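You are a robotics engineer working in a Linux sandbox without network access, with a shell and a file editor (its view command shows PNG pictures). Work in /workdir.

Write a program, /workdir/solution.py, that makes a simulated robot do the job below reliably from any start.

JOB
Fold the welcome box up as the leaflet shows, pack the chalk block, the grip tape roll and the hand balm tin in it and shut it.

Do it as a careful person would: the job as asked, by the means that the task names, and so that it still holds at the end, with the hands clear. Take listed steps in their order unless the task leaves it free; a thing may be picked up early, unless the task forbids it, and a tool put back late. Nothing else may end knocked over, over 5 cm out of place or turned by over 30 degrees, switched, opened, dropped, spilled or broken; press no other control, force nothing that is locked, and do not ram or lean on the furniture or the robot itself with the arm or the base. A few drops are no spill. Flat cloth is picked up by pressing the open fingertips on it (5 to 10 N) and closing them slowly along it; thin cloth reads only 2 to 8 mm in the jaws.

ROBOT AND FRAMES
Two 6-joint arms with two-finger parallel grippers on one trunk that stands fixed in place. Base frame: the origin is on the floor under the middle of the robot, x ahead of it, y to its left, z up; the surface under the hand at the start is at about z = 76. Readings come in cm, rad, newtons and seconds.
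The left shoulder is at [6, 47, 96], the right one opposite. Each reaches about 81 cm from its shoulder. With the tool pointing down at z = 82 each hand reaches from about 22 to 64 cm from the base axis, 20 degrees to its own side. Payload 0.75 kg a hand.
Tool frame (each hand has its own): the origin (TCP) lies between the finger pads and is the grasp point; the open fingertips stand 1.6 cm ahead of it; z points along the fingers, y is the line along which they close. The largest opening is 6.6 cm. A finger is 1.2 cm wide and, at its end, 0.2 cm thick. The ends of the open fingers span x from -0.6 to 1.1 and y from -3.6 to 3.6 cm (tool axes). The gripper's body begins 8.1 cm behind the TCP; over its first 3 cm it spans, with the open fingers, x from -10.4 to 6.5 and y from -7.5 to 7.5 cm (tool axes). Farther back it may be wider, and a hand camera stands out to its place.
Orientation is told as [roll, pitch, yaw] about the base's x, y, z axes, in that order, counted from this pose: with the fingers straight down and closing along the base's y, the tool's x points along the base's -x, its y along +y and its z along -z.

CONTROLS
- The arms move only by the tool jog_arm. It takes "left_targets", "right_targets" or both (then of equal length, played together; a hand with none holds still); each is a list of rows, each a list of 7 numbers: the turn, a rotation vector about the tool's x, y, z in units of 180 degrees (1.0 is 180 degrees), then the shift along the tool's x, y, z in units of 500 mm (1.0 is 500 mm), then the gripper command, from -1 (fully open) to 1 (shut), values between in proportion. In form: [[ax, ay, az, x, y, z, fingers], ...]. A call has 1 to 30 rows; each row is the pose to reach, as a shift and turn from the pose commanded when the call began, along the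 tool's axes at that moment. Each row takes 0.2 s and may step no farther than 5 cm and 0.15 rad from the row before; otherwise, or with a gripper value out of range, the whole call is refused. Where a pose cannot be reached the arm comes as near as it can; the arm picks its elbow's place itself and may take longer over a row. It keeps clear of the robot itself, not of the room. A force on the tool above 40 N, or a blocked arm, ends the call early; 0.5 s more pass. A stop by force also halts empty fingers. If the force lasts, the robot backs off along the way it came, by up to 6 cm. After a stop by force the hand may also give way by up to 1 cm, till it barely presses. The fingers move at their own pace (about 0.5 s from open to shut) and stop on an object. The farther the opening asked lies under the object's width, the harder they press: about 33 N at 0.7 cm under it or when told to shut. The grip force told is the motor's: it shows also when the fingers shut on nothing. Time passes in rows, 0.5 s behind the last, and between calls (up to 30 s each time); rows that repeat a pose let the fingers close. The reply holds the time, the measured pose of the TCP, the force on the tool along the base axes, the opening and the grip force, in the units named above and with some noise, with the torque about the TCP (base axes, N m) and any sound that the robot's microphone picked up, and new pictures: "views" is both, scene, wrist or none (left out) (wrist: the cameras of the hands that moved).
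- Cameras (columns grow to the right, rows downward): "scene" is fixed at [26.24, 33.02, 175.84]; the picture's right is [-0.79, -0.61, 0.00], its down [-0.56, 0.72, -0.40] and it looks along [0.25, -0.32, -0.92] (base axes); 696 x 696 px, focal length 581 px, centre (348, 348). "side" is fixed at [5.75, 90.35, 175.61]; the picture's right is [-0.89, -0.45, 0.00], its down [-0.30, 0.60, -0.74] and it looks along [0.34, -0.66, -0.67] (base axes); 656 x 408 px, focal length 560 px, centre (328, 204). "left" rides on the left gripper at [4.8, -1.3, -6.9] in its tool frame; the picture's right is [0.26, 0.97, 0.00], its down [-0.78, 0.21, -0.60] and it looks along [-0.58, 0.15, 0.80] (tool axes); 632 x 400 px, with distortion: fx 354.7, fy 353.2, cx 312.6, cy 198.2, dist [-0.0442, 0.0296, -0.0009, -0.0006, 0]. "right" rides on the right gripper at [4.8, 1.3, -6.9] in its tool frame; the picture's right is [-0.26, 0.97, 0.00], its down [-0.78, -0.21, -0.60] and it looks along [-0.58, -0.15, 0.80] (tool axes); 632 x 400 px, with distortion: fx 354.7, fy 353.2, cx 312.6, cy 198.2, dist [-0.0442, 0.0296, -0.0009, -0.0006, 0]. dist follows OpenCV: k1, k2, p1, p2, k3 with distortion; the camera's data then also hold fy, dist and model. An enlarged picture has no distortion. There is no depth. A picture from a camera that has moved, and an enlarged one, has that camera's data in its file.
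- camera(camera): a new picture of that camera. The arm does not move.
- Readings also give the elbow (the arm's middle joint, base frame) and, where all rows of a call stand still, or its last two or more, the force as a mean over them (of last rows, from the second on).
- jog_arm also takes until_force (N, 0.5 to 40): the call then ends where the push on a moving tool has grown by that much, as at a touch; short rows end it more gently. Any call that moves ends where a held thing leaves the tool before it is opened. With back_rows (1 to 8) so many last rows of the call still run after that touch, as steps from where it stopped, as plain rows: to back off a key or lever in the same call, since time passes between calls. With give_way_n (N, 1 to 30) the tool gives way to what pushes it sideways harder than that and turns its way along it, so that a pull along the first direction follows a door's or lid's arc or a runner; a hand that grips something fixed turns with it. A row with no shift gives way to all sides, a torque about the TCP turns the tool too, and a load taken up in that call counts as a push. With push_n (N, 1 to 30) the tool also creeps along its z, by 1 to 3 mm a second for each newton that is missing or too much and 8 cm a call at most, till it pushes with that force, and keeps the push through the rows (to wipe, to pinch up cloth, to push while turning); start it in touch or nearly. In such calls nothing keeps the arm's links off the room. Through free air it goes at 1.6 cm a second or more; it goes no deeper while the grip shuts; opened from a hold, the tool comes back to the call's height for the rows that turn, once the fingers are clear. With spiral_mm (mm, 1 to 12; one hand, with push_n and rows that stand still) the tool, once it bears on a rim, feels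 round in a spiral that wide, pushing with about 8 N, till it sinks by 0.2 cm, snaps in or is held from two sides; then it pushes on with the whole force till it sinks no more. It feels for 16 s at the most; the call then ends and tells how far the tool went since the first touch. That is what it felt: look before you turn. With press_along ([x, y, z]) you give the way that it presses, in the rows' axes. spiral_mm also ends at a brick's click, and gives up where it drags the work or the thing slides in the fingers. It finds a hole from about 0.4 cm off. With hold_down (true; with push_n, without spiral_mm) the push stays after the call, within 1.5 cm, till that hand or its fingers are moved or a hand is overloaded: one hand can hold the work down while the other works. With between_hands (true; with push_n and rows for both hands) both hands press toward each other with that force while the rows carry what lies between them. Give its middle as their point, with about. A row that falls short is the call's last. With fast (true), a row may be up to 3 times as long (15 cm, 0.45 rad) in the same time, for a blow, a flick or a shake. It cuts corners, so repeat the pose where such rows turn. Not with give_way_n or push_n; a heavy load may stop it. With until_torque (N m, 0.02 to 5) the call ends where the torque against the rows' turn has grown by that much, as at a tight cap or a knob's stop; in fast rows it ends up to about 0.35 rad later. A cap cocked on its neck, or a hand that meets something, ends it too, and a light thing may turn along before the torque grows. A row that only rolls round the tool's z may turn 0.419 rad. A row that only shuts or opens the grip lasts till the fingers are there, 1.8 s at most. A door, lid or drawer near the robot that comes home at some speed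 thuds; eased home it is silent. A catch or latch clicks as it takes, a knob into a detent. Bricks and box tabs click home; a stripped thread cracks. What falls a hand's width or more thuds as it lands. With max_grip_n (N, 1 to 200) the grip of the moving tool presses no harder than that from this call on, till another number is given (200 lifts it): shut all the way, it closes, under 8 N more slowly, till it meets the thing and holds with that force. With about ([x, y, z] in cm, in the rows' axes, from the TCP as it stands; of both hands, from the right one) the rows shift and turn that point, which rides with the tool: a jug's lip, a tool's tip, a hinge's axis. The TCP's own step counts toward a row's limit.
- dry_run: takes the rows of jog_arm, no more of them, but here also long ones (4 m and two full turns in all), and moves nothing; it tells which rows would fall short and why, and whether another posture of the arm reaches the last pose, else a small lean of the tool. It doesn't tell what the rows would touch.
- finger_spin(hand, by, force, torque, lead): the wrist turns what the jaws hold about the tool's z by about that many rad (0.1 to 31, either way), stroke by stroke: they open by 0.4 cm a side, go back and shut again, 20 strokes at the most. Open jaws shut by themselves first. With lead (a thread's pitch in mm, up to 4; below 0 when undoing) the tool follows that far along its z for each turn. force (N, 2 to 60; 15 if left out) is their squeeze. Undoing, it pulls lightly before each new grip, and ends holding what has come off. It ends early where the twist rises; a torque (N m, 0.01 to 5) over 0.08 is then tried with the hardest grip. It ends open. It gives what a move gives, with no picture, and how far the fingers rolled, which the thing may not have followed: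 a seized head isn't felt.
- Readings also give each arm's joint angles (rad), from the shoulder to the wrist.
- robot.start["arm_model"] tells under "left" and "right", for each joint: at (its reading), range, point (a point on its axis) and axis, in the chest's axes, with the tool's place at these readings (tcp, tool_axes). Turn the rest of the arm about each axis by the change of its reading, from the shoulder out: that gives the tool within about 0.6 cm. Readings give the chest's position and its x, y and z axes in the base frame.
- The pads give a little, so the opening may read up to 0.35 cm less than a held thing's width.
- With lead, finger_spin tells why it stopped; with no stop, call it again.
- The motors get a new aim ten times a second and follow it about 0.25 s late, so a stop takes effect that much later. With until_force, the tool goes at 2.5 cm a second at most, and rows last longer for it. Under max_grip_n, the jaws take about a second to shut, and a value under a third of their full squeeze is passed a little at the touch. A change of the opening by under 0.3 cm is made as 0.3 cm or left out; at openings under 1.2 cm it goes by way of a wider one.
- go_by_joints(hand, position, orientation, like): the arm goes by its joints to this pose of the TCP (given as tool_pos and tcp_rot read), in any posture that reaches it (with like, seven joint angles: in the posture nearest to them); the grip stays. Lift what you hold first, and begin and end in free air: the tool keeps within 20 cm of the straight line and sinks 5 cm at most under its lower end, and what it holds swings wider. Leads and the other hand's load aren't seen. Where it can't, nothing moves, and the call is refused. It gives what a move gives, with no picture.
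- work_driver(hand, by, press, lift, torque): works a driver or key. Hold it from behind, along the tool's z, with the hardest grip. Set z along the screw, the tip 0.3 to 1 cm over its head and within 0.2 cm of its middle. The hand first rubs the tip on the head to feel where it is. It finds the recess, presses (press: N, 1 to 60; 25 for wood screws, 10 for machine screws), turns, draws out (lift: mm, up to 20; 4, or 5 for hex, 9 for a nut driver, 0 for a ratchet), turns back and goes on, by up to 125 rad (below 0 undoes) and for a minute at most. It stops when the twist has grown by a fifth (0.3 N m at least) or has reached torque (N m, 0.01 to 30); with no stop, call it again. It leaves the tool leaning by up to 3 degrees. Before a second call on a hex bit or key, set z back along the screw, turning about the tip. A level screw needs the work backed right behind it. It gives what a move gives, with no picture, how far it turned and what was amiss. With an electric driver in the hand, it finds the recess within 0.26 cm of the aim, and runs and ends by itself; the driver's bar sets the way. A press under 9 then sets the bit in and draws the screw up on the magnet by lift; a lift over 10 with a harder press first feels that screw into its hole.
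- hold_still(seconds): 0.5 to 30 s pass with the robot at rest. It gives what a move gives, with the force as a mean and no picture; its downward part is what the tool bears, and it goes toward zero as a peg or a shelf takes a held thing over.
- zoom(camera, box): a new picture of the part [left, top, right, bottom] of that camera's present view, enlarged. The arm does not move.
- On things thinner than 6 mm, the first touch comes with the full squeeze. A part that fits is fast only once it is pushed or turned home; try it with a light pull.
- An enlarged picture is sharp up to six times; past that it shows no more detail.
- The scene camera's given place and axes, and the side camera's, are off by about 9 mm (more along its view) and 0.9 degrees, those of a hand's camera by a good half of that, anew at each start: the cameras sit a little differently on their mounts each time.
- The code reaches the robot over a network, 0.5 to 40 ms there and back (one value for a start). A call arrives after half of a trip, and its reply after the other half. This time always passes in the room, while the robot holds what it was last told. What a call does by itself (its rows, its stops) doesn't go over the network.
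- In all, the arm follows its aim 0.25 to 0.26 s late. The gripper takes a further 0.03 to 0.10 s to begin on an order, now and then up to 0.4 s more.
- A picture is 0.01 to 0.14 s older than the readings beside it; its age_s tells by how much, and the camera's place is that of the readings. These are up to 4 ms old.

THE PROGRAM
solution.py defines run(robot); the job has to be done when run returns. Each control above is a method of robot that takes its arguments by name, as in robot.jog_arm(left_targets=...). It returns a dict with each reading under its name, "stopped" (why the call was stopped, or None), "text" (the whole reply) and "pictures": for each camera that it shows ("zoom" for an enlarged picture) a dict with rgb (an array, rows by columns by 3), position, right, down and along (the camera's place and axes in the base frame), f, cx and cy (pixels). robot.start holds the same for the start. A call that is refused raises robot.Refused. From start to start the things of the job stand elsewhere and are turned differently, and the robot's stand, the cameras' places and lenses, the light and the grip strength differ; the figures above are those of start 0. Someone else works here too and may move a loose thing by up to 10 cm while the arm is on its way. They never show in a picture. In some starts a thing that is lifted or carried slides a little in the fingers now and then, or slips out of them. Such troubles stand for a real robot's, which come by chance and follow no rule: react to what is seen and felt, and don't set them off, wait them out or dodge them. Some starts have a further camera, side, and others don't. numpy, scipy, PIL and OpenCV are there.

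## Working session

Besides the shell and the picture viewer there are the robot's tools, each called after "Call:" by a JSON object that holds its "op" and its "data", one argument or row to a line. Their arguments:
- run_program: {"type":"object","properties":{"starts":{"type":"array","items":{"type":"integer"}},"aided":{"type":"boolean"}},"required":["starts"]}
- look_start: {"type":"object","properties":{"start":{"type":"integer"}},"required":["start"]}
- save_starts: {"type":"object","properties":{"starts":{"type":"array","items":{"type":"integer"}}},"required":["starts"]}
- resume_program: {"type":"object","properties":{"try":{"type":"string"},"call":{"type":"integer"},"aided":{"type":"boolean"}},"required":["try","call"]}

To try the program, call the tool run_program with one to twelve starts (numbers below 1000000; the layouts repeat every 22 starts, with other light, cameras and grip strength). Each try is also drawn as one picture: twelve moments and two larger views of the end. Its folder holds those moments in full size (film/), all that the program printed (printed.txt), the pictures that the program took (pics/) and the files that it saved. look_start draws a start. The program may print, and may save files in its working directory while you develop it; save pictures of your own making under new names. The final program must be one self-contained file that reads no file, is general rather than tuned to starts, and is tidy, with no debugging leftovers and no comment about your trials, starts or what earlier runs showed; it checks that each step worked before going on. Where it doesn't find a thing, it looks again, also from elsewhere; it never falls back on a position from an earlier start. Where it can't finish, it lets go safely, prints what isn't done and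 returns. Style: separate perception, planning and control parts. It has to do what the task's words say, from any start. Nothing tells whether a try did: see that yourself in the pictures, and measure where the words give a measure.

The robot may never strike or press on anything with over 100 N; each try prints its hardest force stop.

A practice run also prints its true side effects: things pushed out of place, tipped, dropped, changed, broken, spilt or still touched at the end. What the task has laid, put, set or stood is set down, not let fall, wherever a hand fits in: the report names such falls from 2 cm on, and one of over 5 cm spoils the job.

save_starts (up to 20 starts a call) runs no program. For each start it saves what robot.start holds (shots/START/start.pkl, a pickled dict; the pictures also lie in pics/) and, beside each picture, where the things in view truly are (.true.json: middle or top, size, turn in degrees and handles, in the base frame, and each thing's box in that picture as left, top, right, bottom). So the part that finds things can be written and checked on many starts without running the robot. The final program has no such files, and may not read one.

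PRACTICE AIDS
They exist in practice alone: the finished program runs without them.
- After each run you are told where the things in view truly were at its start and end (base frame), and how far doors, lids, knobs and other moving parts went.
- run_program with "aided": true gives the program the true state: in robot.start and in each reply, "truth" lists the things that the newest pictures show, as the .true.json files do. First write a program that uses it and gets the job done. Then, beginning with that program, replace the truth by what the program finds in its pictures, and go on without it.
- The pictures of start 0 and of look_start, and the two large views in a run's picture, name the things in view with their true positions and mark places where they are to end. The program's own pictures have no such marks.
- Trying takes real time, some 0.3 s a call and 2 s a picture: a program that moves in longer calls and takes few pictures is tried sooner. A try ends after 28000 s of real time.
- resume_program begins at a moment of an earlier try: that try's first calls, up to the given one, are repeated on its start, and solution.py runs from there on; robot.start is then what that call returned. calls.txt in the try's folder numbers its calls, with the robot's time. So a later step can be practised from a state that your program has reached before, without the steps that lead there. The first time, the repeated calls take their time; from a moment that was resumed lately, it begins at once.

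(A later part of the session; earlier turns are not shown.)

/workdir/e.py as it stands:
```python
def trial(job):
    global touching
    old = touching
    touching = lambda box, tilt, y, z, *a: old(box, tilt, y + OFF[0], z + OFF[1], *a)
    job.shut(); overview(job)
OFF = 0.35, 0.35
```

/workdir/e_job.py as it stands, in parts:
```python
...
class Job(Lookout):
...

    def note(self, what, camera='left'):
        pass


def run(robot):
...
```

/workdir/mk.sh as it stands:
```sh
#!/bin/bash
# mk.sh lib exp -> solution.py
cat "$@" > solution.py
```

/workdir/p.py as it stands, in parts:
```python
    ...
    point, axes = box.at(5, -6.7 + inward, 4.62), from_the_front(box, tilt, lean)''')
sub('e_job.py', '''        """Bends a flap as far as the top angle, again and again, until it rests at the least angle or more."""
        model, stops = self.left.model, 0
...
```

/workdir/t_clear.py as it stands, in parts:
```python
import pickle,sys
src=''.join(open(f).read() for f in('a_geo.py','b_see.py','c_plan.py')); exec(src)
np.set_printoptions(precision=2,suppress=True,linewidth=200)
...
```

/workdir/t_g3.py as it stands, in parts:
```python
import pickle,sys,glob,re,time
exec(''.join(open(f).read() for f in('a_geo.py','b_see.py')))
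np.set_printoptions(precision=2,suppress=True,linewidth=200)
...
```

```bash
cd /workdir && cat > mk.py <<'EOF'
import sys, base64, zlib, re
parts = ['a_geo.py', 'b_see.py', 'c_plan.py', 'd_hand.py', 'e_job.py']
s = '\n'.join(open(p).read() for p in parts)
if sys.argv[1:] != ['final']:
    s += open('dev.py').read() + '\n\n' + open('e.py').read()
    if len(sys.argv) > 2:
        s += '\nRESUME_AT = %s\nRESUME = %r\n' % (sys.argv[-1], base64.b64encode(zlib.compress(open('%s/s%03d.pkl' % (sys.argv[1], int(sys.argv[2])), 'rb').read())).decode())
else:
    s = s.replace("\n    def note(self, what, camera='left'):\n        pass\n", '')
    s = re.sub(r'; self\.note\(.*\)$', '', s, flags=re.M)
    s = re.sub(r'^ *self\.note\(.*\)\n', '', s, flags=re.M)
    s = re.sub(r'^ *self\.drawing = .*\n', '', s, flags=re.M)
    assert 'note(' not in s and 'drawing' not in s
open('solution.py', 'w').write(s); compile(s, 'solution.py', 'exec')
EOF
grep -n "drawing" b_see.py c_plan.py; python3 mk.py final; wc solution.py; python3 -m pyflakes solution.py 2>&1 | head; cat b_see.py
```

```text
b_see.py:168:    """Of several settings of the same creases, the one whose drawing is most like the picture."""
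b_see.py:459:        self.drawing = pixels, shown, met
c_plan.py:135:    drawing_in = jaws.out @ unit((jaws.pivot - shoulder) * [1, 1, 0])
c_plan.py:136:    return float(np.interp(drawing_in, (-0.5, 0.5, 0.9), (LIGHT, FIRM, HARD if pinching else FIRM)))
  2125  13875 157245 solution.py
python3.13: No module named pyflakes

# ----------------------------------------------------------------------------------------------
# Perception
# ----------------------------------------------------------------------------------------------

BLUE = 0.16


def sample(image, pixels, outside=0):
    return cv2.remap(image, pixels[..., 0].astype('f4'), pixels[..., 1].astype('f4'), cv2.INTER_LINEAR,
                     borderMode=cv2.BORDER_CONSTANT, borderValue=outside)


def fill(mask, corners):
    cv2.fillPoly(mask, [np.round(np.asarray(corners) * 16).astype(np.int32)], 1, shift=4)
    return mask


class View:
    """A picture freed of distortion, with its blueness: blue less red, as it is and as a share of the two."""

    def __init__(self, picture):
        self.focal = np.array([picture['f'], picture.get('fy', picture['f'])])
        self.centre = np.array([picture['cx'], picture['cy']])
        self.given = picture_pose(picture)
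        lens = np.vstack([np.c_[np.diag(self.focal), self.centre], [0, 0, 1]]), np.array(picture.get('dist', [0.0] * 5))
        self.rgb = cv2.undistort(picture['rgb'], *lens)
        self.hidden = (cv2.undistort(np.full(self.rgb.shape[:2], 255, np.uint8), *lens) < 250).astype(np.uint8)
        smooth = cv2.GaussianBlur(self.rgb.astype('f4'), (0, 0), 0.7)
        self.excess = smooth[..., 2] - smooth[..., 0]
        self.blue = self.excess / (smooth[..., 2] + smooth[..., 0] + 12)
        rows, columns = np.indices(self.hidden.shape)
        self.rays = np.dstack([(np.dstack([columns, rows]) - self.centre) / self.focal, np.ones(rows.shape)])

    def project(self, pose, points):
        local = (points - pose[0]) @ pose[1]
        return local[..., :2] / np.maximum(local[..., 2:], 0.1) * self.focal + self.centre

    def hide_fingers(self, pose, tool, opening):
        mask = np.zeros_like(self.hidden)
        corners = [(-0.35, 0, 1.65), (0.9, 0, 1.65), (-0.35, 0.25, 1.65), (0.9, 0.25, 1.65),
                   (-1.6, 0, -5.8), (2.2, 0, -5.8), (-1.6, 3.2, -5.8), (2.2, 3.2, -5.8)]
        for side in (-1, 1):
            points = np.array([(x, side * (opening / 2 + y), z) for x, y, z in corners]) @ tool[1].T + tool[0]
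            fill(mask, cv2.convexHull(self.project(pose, points).astype('f4')))
        self.hidden |= cv2.dilate(mask, np.ones((9, 9), np.uint8))


def borders(name):
    """A panel's borders: the two ends, the way out of the panel, and whether the card is cut there."""
    outline = np.array(PANELS[name][3], float)
    creases = [PANELS[flap][1:3] for flap in FLAPS if name in (flap, PANELS[flap][0])]
    for a, b in zip(outline, np.roll(outline, -1, 0)):
        middle, way = (a + b) / 2, unit([b[1] - a[1], a[0] - b[0]])
        way = -way if within(outline, middle[None] + 0.02 * way)[0] else way
        yield a, b, way, not any(abs(way @ out) > 0.99 and abs((middle - at) @ out) < 0.1 for at, out in creases)


def facets(name):
    """A panel's surfaces: corners, normal, and whether it is printed blue."""
    outline = PANELS[name][3]
    faces = [([(x, y, z) for x, y in outline], (0, 0, up), True) for z, up in ((0, -1), (CARD, 1))]
    faces += [([(*a, 0), (*b, 0), (*b, CARD), (*a, CARD)], (*way, 0), not cut) for a, b, way, cut in borders(name)]
    return [(np.array(corners, float), np.array(normal, float), printed) for corners, normal, printed in faces]


def border_points(name, step=0.4):
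    """Rows of x, y, the way out of the panel, and whether the card is cut there."""
    rows = []
    for a, b, way, cut in borders(name):
        count = int((norm(b - a) - 0.4) / step) + 1 if norm(b - a) > 0.6 else 0
        rows += [(*((a + b) / 2 + unit(b - a) * step * (i - (count - 1) / 2)), *way, cut) for i in range(count)]
    return np.array(rows)


FACETS = {name: facets(name) for name in PANELS}
BORDER_POINTS = {name: border_points(name) for name in PANELS}


def in_front(corners, nearest=1.0):
    """The part of a polygon, given in a camera's frame, that lies before the camera."""
    kept = []
    for a, b in zip(corners, np.roll(corners, -1, 0)):
        if a[2] >= nearest:
            kept.append(a)
        if (a[2] >= nearest) != (b[2] >= nearest):
            kept.append(a + (b - a) * (nearest - a[2]) / (b[2] - a[2]))
    return np.array(kept)


def paint(view, pose, box, names, canvas=None):
    """Draws panels over a canvas that holds, for each pixel, one over its depth and whether it is blue."""
    nearness, blue = [layer.copy() for layer in canvas] if canvas else np.zeros((2, *view.hidden.shape), 'f4')
    size = np.array(view.hidden.shape[::-1])
    for name in names:
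        axes, shift = box.placing(name)
        axes, shift = pose[1].T @ axes, (shift - pose[0]) @ pose[1]
        for corners, normal, printed in FACETS[name]:
            corners, normal = corners @ axes.T + shift, axes @ normal
            offset = corners[0] @ normal
            corners = in_front(corners) if corners[:, 2].min() < 1 else corners
            if offset > -1e-3 or len(corners) < 3:
                continue
            pixels = corners[:, :2] / corners[:, 2:] * view.focal + view.centre
            low, high = np.clip([pixels.min(0), pixels.max(0) + 2], 0, size).astype(int)
            if (high > low).all():
                part = slice(low[1], high[1]), slice(low[0], high[0])
                near = np.clip(view.rays[part] @ normal / offset, 1 / corners[:, 2].max(), 1 / corners[:, 2].min())
                drawn = (fill(np.zeros(near.shape, np.uint8), pixels - low) > 0) & (near > nearness[part])
                nearness[part][drawn], blue[part][drawn] = near[drawn], printed
    return nearness, blue


class Outline:
    """The points of the box's borders at which a camera should see blue end."""

    def __init__(self, view, pose, box, names):
        owners, flat, ways, senses = [], [], [], []
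        for name in names:
            points, way, cut = np.split(BORDER_POINTS[name], [2, 4], 1)
            axes, shift = box.placing(name)
            eye = (pose[0] - shift) @ axes
            cut, end_shows, near = cut[:, 0] > 0, ((eye[:2] - points) * way).sum(1) > 0, CARD * (eye[2] > CARD / 2)
            for chosen, level, sense in ((cut | ~end_shows, near, 1), (~cut & end_shows, CARD - near, 1),
                                         (cut & end_shows, CARD - near, -1)):
                owners += [name] * chosen.sum()
                senses += [sense * (1 if near else -1)] * chosen.sum()
                flat.append(np.c_[points[chosen], np.full(chosen.sum(), level)])
                ways.append(np.c_[way[chosen], np.zeros(chosen.sum())])
        self.names, self.flat = np.array(owners), np.vstack(flat)
        self.alongs = np.cross(np.vstack(ways), UP) * np.array(senses)[:, None]
        points, pixels, normals = self.drawn(view, pose, box)
        nearness, blue = paint(view, pose, box, PANELS)
        track = pixels[:, None] + np.array([-3.5, -1.8, 1.6, 2.4])[:, None] * normals[:, None]
        blue, depth = sample(blue, track), (points - pose[0]) @ pose[1][:, 2]
        keep = ((blue[:, :2] > 0.6).all(1) & (blue[:, 2:] < 0.4).all(1) & (depth > 3)
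                & (sample(nearness, pixels[:, None])[:, 0] * (depth - 0.6) < 1))
        self.names, self.flat, self.alongs = self.names[keep], self.flat[keep], self.alongs[keep]

    def drawn(self, view, pose, box):
        """The points, their pixels and the ways in the picture in which the blue ends."""
        points, alongs = np.zeros_like(self.flat), np.zeros_like(self.flat)
        for name in set(self.names):
            mine, (axes, shift) = self.names == name, box.placing(name)
            points[mine], alongs[mine] = self.flat[mine] @ axes.T + shift, self.alongs[mine] @ axes.T
        pixels = view.project(pose, points)
        along = view.project(pose, points + 0.02 * alongs) - pixels
        return points, pixels, np.c_[along[:, 1], -along[:, 0]] / (np.linalg.norm(along, axis=1, keepdims=True) + 1e-9)


def blue_ends(view, pixels, normals, radii):
    """How far along its normal from each pixel the blue ends, and whether it does within the radius."""
    steps = np.arange(-math.ceil(radii.max()) - 3, math.ceil(radii.max()) + 3.1, 0.5)
    track = pixels[:, None] + steps[None, :, None] * normals[:, None]
    excess, share, blocked = sample(view.excess, track), sample(view.blue, track), sample(view.hidden, track, 1) > 0
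    fall, places = excess[:, 4:-8] - excess[:, 8:-4], steps[6:-6]
    likely = ((share[:, :-12] > BLUE) & (share[:, 10:-2] < 0.08) & ~blocked[:, :-12] & ~blocked[:, 12:]
              & (np.abs(places) <= radii[:, None]) & (fall > 3))
    strength = fall / np.maximum(excess[:, :-12] - excess[:, 10:-2], 6)
    score = likely * np.minimum(strength, 1) * np.exp(-(places / radii[:, None]) ** 2)
    rows, best = np.arange(len(pixels))[:, None], score.argmax(1)[:, None]
    near = np.clip(best + np.arange(-5, 6), 0, len(places) - 1)
    weights = np.maximum(fall[rows, near] - 0.5 * fall[rows, near].max(1, keepdims=True), 0) + 1e-6
    return (places[near] * weights).sum(1) / weights.sum(1), score.max(1) > 0


def likeliest_bend(view, pose, box, choices):
    """Of several settings of the same creases, the one whose drawing is most like the picture."""
    moving = carried_by(choices[0])
    evidence = np.clip((view.blue - 0.08) / 0.1, -1, 1) * (1 - view.hidden)
    rest = paint(view, pose, box, [name for name in PANELS if name not in moving])
    return max(choices, key=lambda angles: (paint(view, pose, box.bent(angles), moving, rest)[1] * evidence).sum())


class TableMap:
    """A picture laid onto the table top as a grid."""

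    CELL, CORNER, SHAPE = 0.5, np.array([10.0, -45.0]), (170, 250)
    PLACES = np.stack(np.indices(SHAPE), -1) * CELL + CORNER

    def __init__(self, view, pose, height=TABLE):
        self.eye = pose[0]
        pixels = view.project(pose, np.dstack([self.PLACES, np.full(self.SHAPE, height)]))
        self.rgb, self.seen = sample(view.rgb, pixels).astype('f4'), sample(view.hidden, pixels, 1) == 0
        self.blue = sample(view.blue, pixels) * self.seen

    @classmethod
    def stamp(cls, box, eye=None):
        """The cells round a box's origin that it covers, from above or as seen from an eye."""
        shape = np.zeros((131, 131), np.uint8)
        for name, (_, _, _, outline) in PANELS.items():
            corners = np.array([box.on(name, x, y) for x, y in outline])
            if eye is not None:
                corners = eye + (corners - eye) * (eye[2] - TABLE) / np.maximum(eye[2] - corners[:, 2:], 2)
            fill(shape, ((corners - box.origin)[:, :2] / cls.CELL + 65)[:, ::-1])
        return shape

    def clutter(self, box):
        """From 0 to 1, how unlike the table round the box each cell looks."""
        tint = cv2.GaussianBlur(np.log(self.rgb + 8), (0, 0), 1)
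        tint = np.dstack([tint[..., 0] - tint[..., 1], tint[..., 2] - tint[..., 1], 0.08 * tint[..., 1]])
        away = np.linalg.norm(self.PLACES - box.origin[:2], axis=2)
        card = cv2.dilate(((self.blue > BLUE) & (away < 33)).astype(np.uint8), np.ones((7, 7), np.uint8)) > 0
        unlike = np.linalg.norm(tint - np.median(tint[self.seen & ~card & (away < 22)], 0), axis=2)
        return np.where(self.seen, np.clip(unlike / 0.04 - 1, 0, 1) * ~card, 0.2).astype('f4')

    def find(self, box, turns, spread=np.inf):
        """The box, turned by one of these angles and shifted by about so much, that best explains the blue."""
        evidence = (self.blue > BLUE).astype('f4') - (self.blue < -0.06)
        strayed = 10 * (np.linalg.norm(self.PLACES - box.origin[:2], axis=2) / spread) ** 2
        best = -np.inf, box
        for yaw in box.yaw + np.asarray(turns):
            shape = self.stamp(box.moved(*box.origin[:2], yaw), self.eye)
            rim = cv2.dilate(shape, np.ones((7, 7), np.uint8)) - shape
            score = cv2.filter2D(evidence, -1, shape.astype('f4') - rim, borderType=cv2.BORDER_CONSTANT) - strayed
            cell = np.unravel_index(score.argmax(), score.shape)
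            if score[cell] > best[0]:
                best = score[cell], box.moved(*self.PLACES[cell], yaw)
        return best[1]


def ramp(values, low, high):
    return np.clip((values - low) / (high - low), 0, 1).astype('f4')


def ring(inner, outer):
    """Weights that take the mean of the table's cells between two radii."""
    away = np.hypot(*(np.indices((25, 25)) - 12)) * TableMap.CELL
    cells = ((away >= inner) & (away <= outer)).astype('f4')
    return cells / cells.sum()


class GoodsFinder:
    """Finds the goods in a picture by their colours, which it measures against the wood of the table, and by their edges."""

    RIMS = {CHALK: ((1, 0), (1, 1)), ROLL: ((1, 0), (1, 1), (0.55, 1)), TIN: ((0.96, 0), (1, 0.55), (0.97, 1), (0.84, 1))}

    def __init__(self, view, pose):
        self.view, self.pose = view, pose
        self.cells = view.project(pose, np.dstack([TableMap.PLACES, np.full(TableMap.SHAPE, TABLE + 3)]))
        smooth = cv2.GaussianBlur(view.rgb.astype('f4'), (0, 0), 0.8)
        logs, self.tones = np.log(smooth + 6), np.log(smooth + 25)
        tint = np.dstack([logs[..., 0] - logs[..., 1], logs[..., 1] - logs[..., 2], logs[..., 1]])
        table = sample(tint, self.cells)[np.linalg.norm(TableMap.PLACES - (42, 0), axis=2) < 28]
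        wood = table[(table[:, 0] > 0.02) & (table[:, 0] < 0.3) & (table[:, 1] > 0.12) & (table[:, 2] > 4.4)]
        usual = np.percentile(wood, 30, axis=0) if len(wood) > 30 else (0.11, 0.23, 5.0)
        red, yellow, light = np.moveaxis(tint - usual, 2, 0)
        self.shown = 1 - view.hidden.astype('f4')
        crimson = ramp(red - 0.8 * yellow, 0.15, 0.3) * ramp(red, 0.08, 0.16) * self.shown
        other = self.shown - crimson
        grey = ramp(yellow, -0.05, -0.12) * ramp(view.blue, BLUE + 0.02, BLUE - 0.06) * other
        black = ramp(light + np.clip(4 * yellow + 0.5, 0, 0.4), -0.5, -0.8) * ramp(view.blue, BLUE + 0.1, BLUE) * other
        self.marks = {CHALK: grey * (1 - black) / 0.6, ROLL: black / 0.8, TIN: crimson / 0.7}
        self.bodies = {CHALK: grey, ROLL: black, TIN: np.maximum(crimson, 0.6 * grey * (1 - black))}

    def spots(self, colours, near, spread, barred):
        """Where these colours stand out from what is round them, the likeliest first, but not at the barred places."""
        marks = sample(colours, self.cells)
        score = np.minimum(cv2.filter2D(marks, -1, ring(0, 2.1)), 1.1) - 2 * cv2.filter2D(marks, -1, ring(4.2, 5.7))
        score -= 0.3 * (np.linalg.norm(TableMap.PLACES - near[:2], axis=2) / spread) ** 4
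        peaks = (score > 0.25) & (score == cv2.dilate(score, np.ones((11, 11), np.uint8)))
        for place in barred:
            peaks &= np.linalg.norm(TableMap.PLACES - place[:2], axis=2) > 2.8
        return TableMap.PLACES[peaks][np.argsort(-score[peaks])[:3]]

    def silhouette(self, corners, grown=0.0):
        corners = corners + grown / 2.3 * (corners - corners.mean(0)) * (1, 1, 0)
        return cv2.convexHull(self.view.project(self.pose, corners).astype('f4'))[:, 0]

    def under(self, hull, image):
        """The sum of an image's values under a silhouette."""
        low, high = np.clip([hull.min(0), hull.max(0) + 2], 0, image.shape[::-1]).astype(int)
        part = image[low[1]:high[1], low[0]:high[0]]
        return part[fill(np.zeros(part.shape, np.uint8), hull - low) > 0].sum() if part.size else 0.0

    def fitted(self, good, evidence):
        """How much evidence the good and its top cover once it is shifted and turned for the most, and that good."""
        def covered(corners):
            foot, top = corners.reshape(2, -1, 3)
            upper = np.r_[top, (foot + top) / 2] if good.on_rim else top
            return sum(self.under(self.silhouette(part), evidence) for part in (corners, upper))

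        best = covered(good.corners)
        ways = [(x, y, 0) for x in (-1, 0, 1) for y in (-1, 0, 1) if x or y] + [(0, 0, 20), (0, 0, -20)] * (not good.round)
        for step in (0.5, 0.5, 0.5, 0.25, 0.25, 0.12, 0.12, 0.06):
            for x, y, yaw in step * np.array(ways):
                other = good.moved((x, y, 0), yaw)
                merit = covered(other.corners)
                if merit > best:
                    best, good = merit, other
        return best, good

    def rims(self, good):
        """Points on those of the good's rims that the camera sees, and their normals in the picture."""
        foot, top = good.corners.reshape(2, -1, 3)
        facing = (self.pose[0] - top[0]) @ (top[0] - foot[0]) > 0
        shares = (0.5,) if len(foot) > 4 else np.linspace(0.1, 0.9, 6)
        points, alongs = [], []
        for size, level in self.RIMS[good.name]:
            loop = foot.mean(0) + size * (foot - foot.mean(0)) + level * (top - foot)
            for a, b in zip(loop, np.roll(loop, -1, 0)):
                if level == facing or (size > 0.9 and ((a + b) / 2 - loop.mean(0)) @ (self.pose[0] - a) > 0):
                    points += [a + share * (b - a) for share in shares]
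                    alongs += [np.subtract(*self.view.project(self.pose, np.array([a, b])))] * len(shares)
        return np.array(points), np.array([unit([y, -x]) for x, y in alongs])

    def sharpened(self, good):
        """How sharp the picture's edges are under the good's rims once it is shifted and turned for the most, and that good."""
        shifts = np.c_[(np.indices((51, 51)).reshape(2, -1).T - 25) * 0.08, np.zeros(51 * 51)]
        best = -np.inf, good
        for yaw in (0,) if good.round else np.arange(-15, 16, 2.5):
            points, normals = self.rims(good.moved(0, yaw))
            pixels = self.view.project(self.pose, points + shifts[:, None])
            steps = np.linalg.norm(sample(self.tones, pixels + 1.3 * normals) - sample(self.tones, pixels - 1.3 * normals), axis=2)
            merits = (steps / (steps + 0.4) * sample(self.shown, pixels)).mean(1) - 0.02 * np.square(shifts).sum(1)
            if merits.max() > best[0]:
                best = merits.max(), good.moved(shifts[merits.argmax()], yaw)
        return best

    def plausible(self, good):
        """Whether the good's silhouette is in view, filled by its colours, and not part of a larger patch of them."""
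        body, hull, wider = self.bodies[good.name], self.silhouette(good.corners), self.silhouette(good.corners, 1.2)
        size, rim = cv2.contourArea(hull), cv2.contourArea(wider) - cv2.contourArea(hull)
        return (self.under(hull, self.shown) > 0.75 * size and self.under(hull, body) > 0.35 * size
                and self.under(wider, body) - self.under(hull, body) < 0.3 * rim)

    def find(self, name, near, spread, barred=(), fallen=False):
        """The good, sought within about the spread of a place and standing at its level, or None. A round one that has
        fallen may stand on its rim, and the tin may show its grey bottom."""
        colours = np.maximum(self.marks[name], self.marks[CHALK] * (fallen and name == TIN))
        evidence = 2 * self.bodies[name] - self.shown
        stances = {0: range(0, 180, 45) if name == CHALK else (0,)}
        if fallen and name != CHALK:
            stances.update({90: range(0, 360, 45), 180: (0,)})
        for spot in self.spots(colours, near, spread, barred):
            sight, found = np.append(spot, TABLE + 3) - self.pose[0], []
            middle = self.pose[0] + sight * (near[2] + 1.8 - self.pose[0][2]) / sight[2]
            for tumble, yaws in stances.items():
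                fits = [self.fitted(Good(name, *middle[:2], near[2], yaw, tumble), evidence) for yaw in yaws]
                sharpness, good = self.sharpened(max(fits, key=lambda fit: fit[0])[1])
                found += [(sharpness, good)] * bool(sharpness > (0.28 if fallen else 0.33) and self.plausible(good))
            if found:
                return max(found, key=lambda fit: fit[0])[1]
        return None


class Tracker:
    """One estimate, with its covariance, of the cameras' and the arms' errors and of the box."""

    PARTS = {'left': slice(0, 18), 'right': slice(18, 36), 'scene': slice(36, 42)}
    POSE, ANGLES, SIZE = slice(42, 45), slice(45, 45 + len(FLAPS)), 45 + len(FLAPS)

    def __init__(self, models, box):
        self.models = models
        joints, mount = [0.03, 0.02, 0.02, 0.06, 0.04, 0.04], [0.45] * 3 + [0.007] * 3
        spread = (joints + [0.01, 0.01, 0.3, 0.005, 0.005, 1e-4] + mount + joints + [0.5, 0.5, 0.3, 0.005, 0.005, 0.01]
                  + mount + [0.9] * 3 + [0.015] * 3 + [2.0, 2.0, 4.0] + [0.05] * len(FLAPS))
        self.state, self.cover = self.holding(np.zeros(self.SIZE), box), np.diag(np.square(spread))
        self.support, self.strayed, self.loose, self.locked = {}, 0.0, [], ()

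    @property
    def box(self):
        return self.box_of(self.state)

    def box_of(self, state):
        return Box(*state[self.POSE], dict(zip(FLAPS, state[self.ANGLES])))

    def holding(self, state, box):
        return np.r_[state[:self.POSE.start], box.origin[:2], box.yaw, [box.angles[name] for name in FLAPS]]

    def doubt(self, name):
        i = self.ANGLES.start + FLAPS.index(name)
        return math.sqrt(self.cover[i, i])

    def expect(self, box, shift=0.0, loose=(), stirred=0.0):
        """The box should now be like this, give or take a shift and a little at each crease. Each loose entry
        names creases that bend together, and the least and the most that they may stand at."""
        self.state, self.strayed = self.holding(self.state, box), math.hypot(self.strayed, shift)
        self.loose += [entry for entry in loose if entry not in self.loose]
        unknown = [name for names, _, _ in loose for name in names]
        more = [10 if name in unknown else 0 if name in self.locked else stirred if box.angles[name] > 3 else stirred / 5
                for name in FLAPS]
        self.cover += np.diag(np.square([0.0] * self.POSE.start + [shift, shift, 3 * shift] + more))

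    def lock(self, angles):
        """These creases are held fast from now on."""
        self.state, self.locked = self.holding(self.state, self.box.bent(angles)), tuple(angles)
        self.loose = [entry for entry in self.loose if entry[0][0] not in angles]
        for name in angles:
            i = self.ANGLES.start + FLAPS.index(name)
            self.cover[i], self.cover[:, i], self.cover[i, i] = 0, 0, 0.5 ** 2

    def view_of(self, camera, picture, reply=None):
        """A picture, ready for use, with the joints at which a hand's camera took it."""
        view = View(picture)
        view.camera, view.joints = camera, None
        if camera in self.models:
            view.joints = self.models[camera].picture_joints(picture, reply)
            view.hide_fingers(self.pose_of(view), self.models[camera].tool(view.joints), reply[camera + '_grip_width'])
        return view

    def pose_of(self, view, state=None):
        """Where the camera truly stood; a longer state ends with a wobble of this one picture."""
        state = self.state if state is None else state
        error = state[self.PARTS[view.camera]]
        if view.joints is None:
            place, axes = view.given[0] + error[:3], turn(error[3:]) @ view.given[1]
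        else:
            place, axes = self.models[view.camera].camera(view.joints, error)
        wobble = state[self.SIZE:] if len(state) > self.SIZE else np.zeros(6)
        return place + wobble[:3], turn(wobble[3:]) @ axes

    def slopes(self, view, state, names, points, normals):
        """How far each point moves along its normal in the picture for a change of each part of the state."""
        box, pose = self.box_of(state), self.pose_of(view, state)
        local = (points - pose[0]) @ pose[1]
        depth = np.maximum(local[:, 2:], 0.1)
        pull = np.c_[normals, -(normals * local[:, :2]).sum(1, keepdims=True) / depth] * view.focal[0] / depth
        pull = pull @ pose[1].T
        by_camera = -np.c_[pull, np.cross(points - pose[0], pull)]
        slopes = np.zeros((len(points), self.SIZE + 6))
        slopes[:, self.SIZE:] = by_camera
        for i in range(self.PARTS[view.camera].start, self.PARTS[view.camera].stop):
            place, axes = self.pose_of(view, state + 1e-4 * (np.arange(len(state)) == i))
            small = axes @ pose[1].T
            slopes[:, i] = by_camera @ np.r_[place - pose[0], small[2, 1], small[0, 2], small[1, 0]] / 1e-4
        slopes[:, self.POSE] = np.c_[pull[:, :2], np.radians(np.cross(points - box.origin, pull)[:, 2])]
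        for i, flap in enumerate(FLAPS, self.ANGLES.start):
            carried = np.isin(names, carried_by([flap]))
            pivot, axis, _ = box.crease(flap)
            slopes[carried, i] = np.radians(np.cross(points[carried] - pivot, pull[carried]) @ axis)
        return slopes

    def fit(self, view, guess, names, radii):
        """Draws the estimate, from a guess, onto these panels' borders, seeking them within ever fewer pixels."""
        prior, state = np.r_[guess[:self.SIZE], np.zeros(6)], np.r_[guess, np.zeros(6)][:self.SIZE + 6]
        prior[:self.POSE.start] = self.state[:self.POSE.start]
        cover = np.diag(np.r_[np.zeros(self.SIZE), [0.03 ** 2] * 3, [0.0015 ** 2] * 3])
        cover[:self.SIZE, :self.SIZE] = self.cover
        known = np.linalg.inv(cover)
        for i, widest in enumerate(radii):
            pose, box = self.pose_of(view, state), self.box_of(state)
            if i % 2 == 0:
                outline = Outline(view, pose, box, names)
            if not len(outline.names):
                return state, self.cover, {}
            points, pixels, normals = outline.drawn(view, pose, box)
            slopes = self.slopes(view, state, outline.names, points, normals)
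            radius = np.minimum(3 + 3 * np.sqrt(((slopes @ cover) * slopes).sum(1)), widest)
            offsets, found = blue_ends(view, pixels, normals, radius)
            scale, change = np.maximum(radius / 5, 0.7), np.zeros(len(state))
            for _ in range(5):
                weights = found / (4 * (scale ** 2 + (offsets - slopes @ change) ** 2))
                system = known + slopes.T @ (slopes * weights[:, None])
                change = np.linalg.solve(system, slopes.T @ (weights * offsets) - known @ (state - prior))
            state = state + change
        shown = (sample(view.hidden, np.stack([pixels - 4 * normals, pixels + 4 * normals], 1), 1) == 0).all(1)
        met = shown & found & (np.abs(offsets - slopes @ change) < 1.5)
        self.drawing = pixels, shown, met
        return state, np.linalg.inv(system)[:self.SIZE, :self.SIZE], {
            name: np.array([met[outline.names == name].sum(), shown[outline.names == name].sum()]) for name in PANELS}

    def observe(self, view):
        """Takes a picture in if the estimate can be made to explain it, and tells whether. Loose creases that it
        doesn't show stay loose."""
        guess, radii = self.state, (45, 32, 22, 14, 9, 6, 4, 3)
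        if self.strayed > 0.7:
            turns = np.arange(-1, 1.01, 0.1) * 9 * self.strayed
            guess = self.holding(guess, TableMap(view, self.pose_of(view)).find(self.box, turns, self.strayed))
        if self.loose:
            moving = carried_by([name for names, _, _ in self.loose for name in names])
            guess, radii = self.fit(view, guess, [name for name in PANELS if name not in moving], radii)[0], radii[4:]
            ranges = [np.arange(least, most + 1, 2.5 * len(self.loose) / len(names)) for names, least, most in self.loose]
            choices = [{name: angle for (names, _, _), angle in zip(self.loose, angles) for name in names}
                       for angles in itertools.product(*ranges)]
            box = self.box_of(guess)
            guess[:self.SIZE] = self.holding(guess, box.bent(likeliest_bend(view, self.pose_of(view, guess), box, choices)))
        state, cover, self.support = self.fit(view, guess, list(PANELS), radii)
        if not self.borne_out(PANELS, 30) or not all(self.borne_out(carried_by(names), 0) for names, _, _ in self.loose):
            return False
        self.loose = [entry for entry in self.loose if not self.borne_out(carried_by(entry[0]), 6)]
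        self.state, self.cover, self.strayed = state[:self.SIZE], cover, 0.0
        self.expect(self.box, loose=self.loose)
        for hand, model in self.models.items():
            model.error = self.state[self.PARTS[hand]].copy()
        return True

    def borne_out(self, names, least):
        """Whether the last picture showed these panels' borders where the estimate has them."""
        met, shown = sum((self.support.get(name, 0) for name in names), np.zeros(2))
        return met >= max(least, 0.55 * shown)Traceback (most recent call last):
  File "/workdir/mk.py", line 13, in <module>
    assert 'note(' not in s and 'drawing' not in s
           ^^^^^^^^^^^^^^^^^^^^^^^^^^^^^^^^^^^^^^^
AssertionError
```

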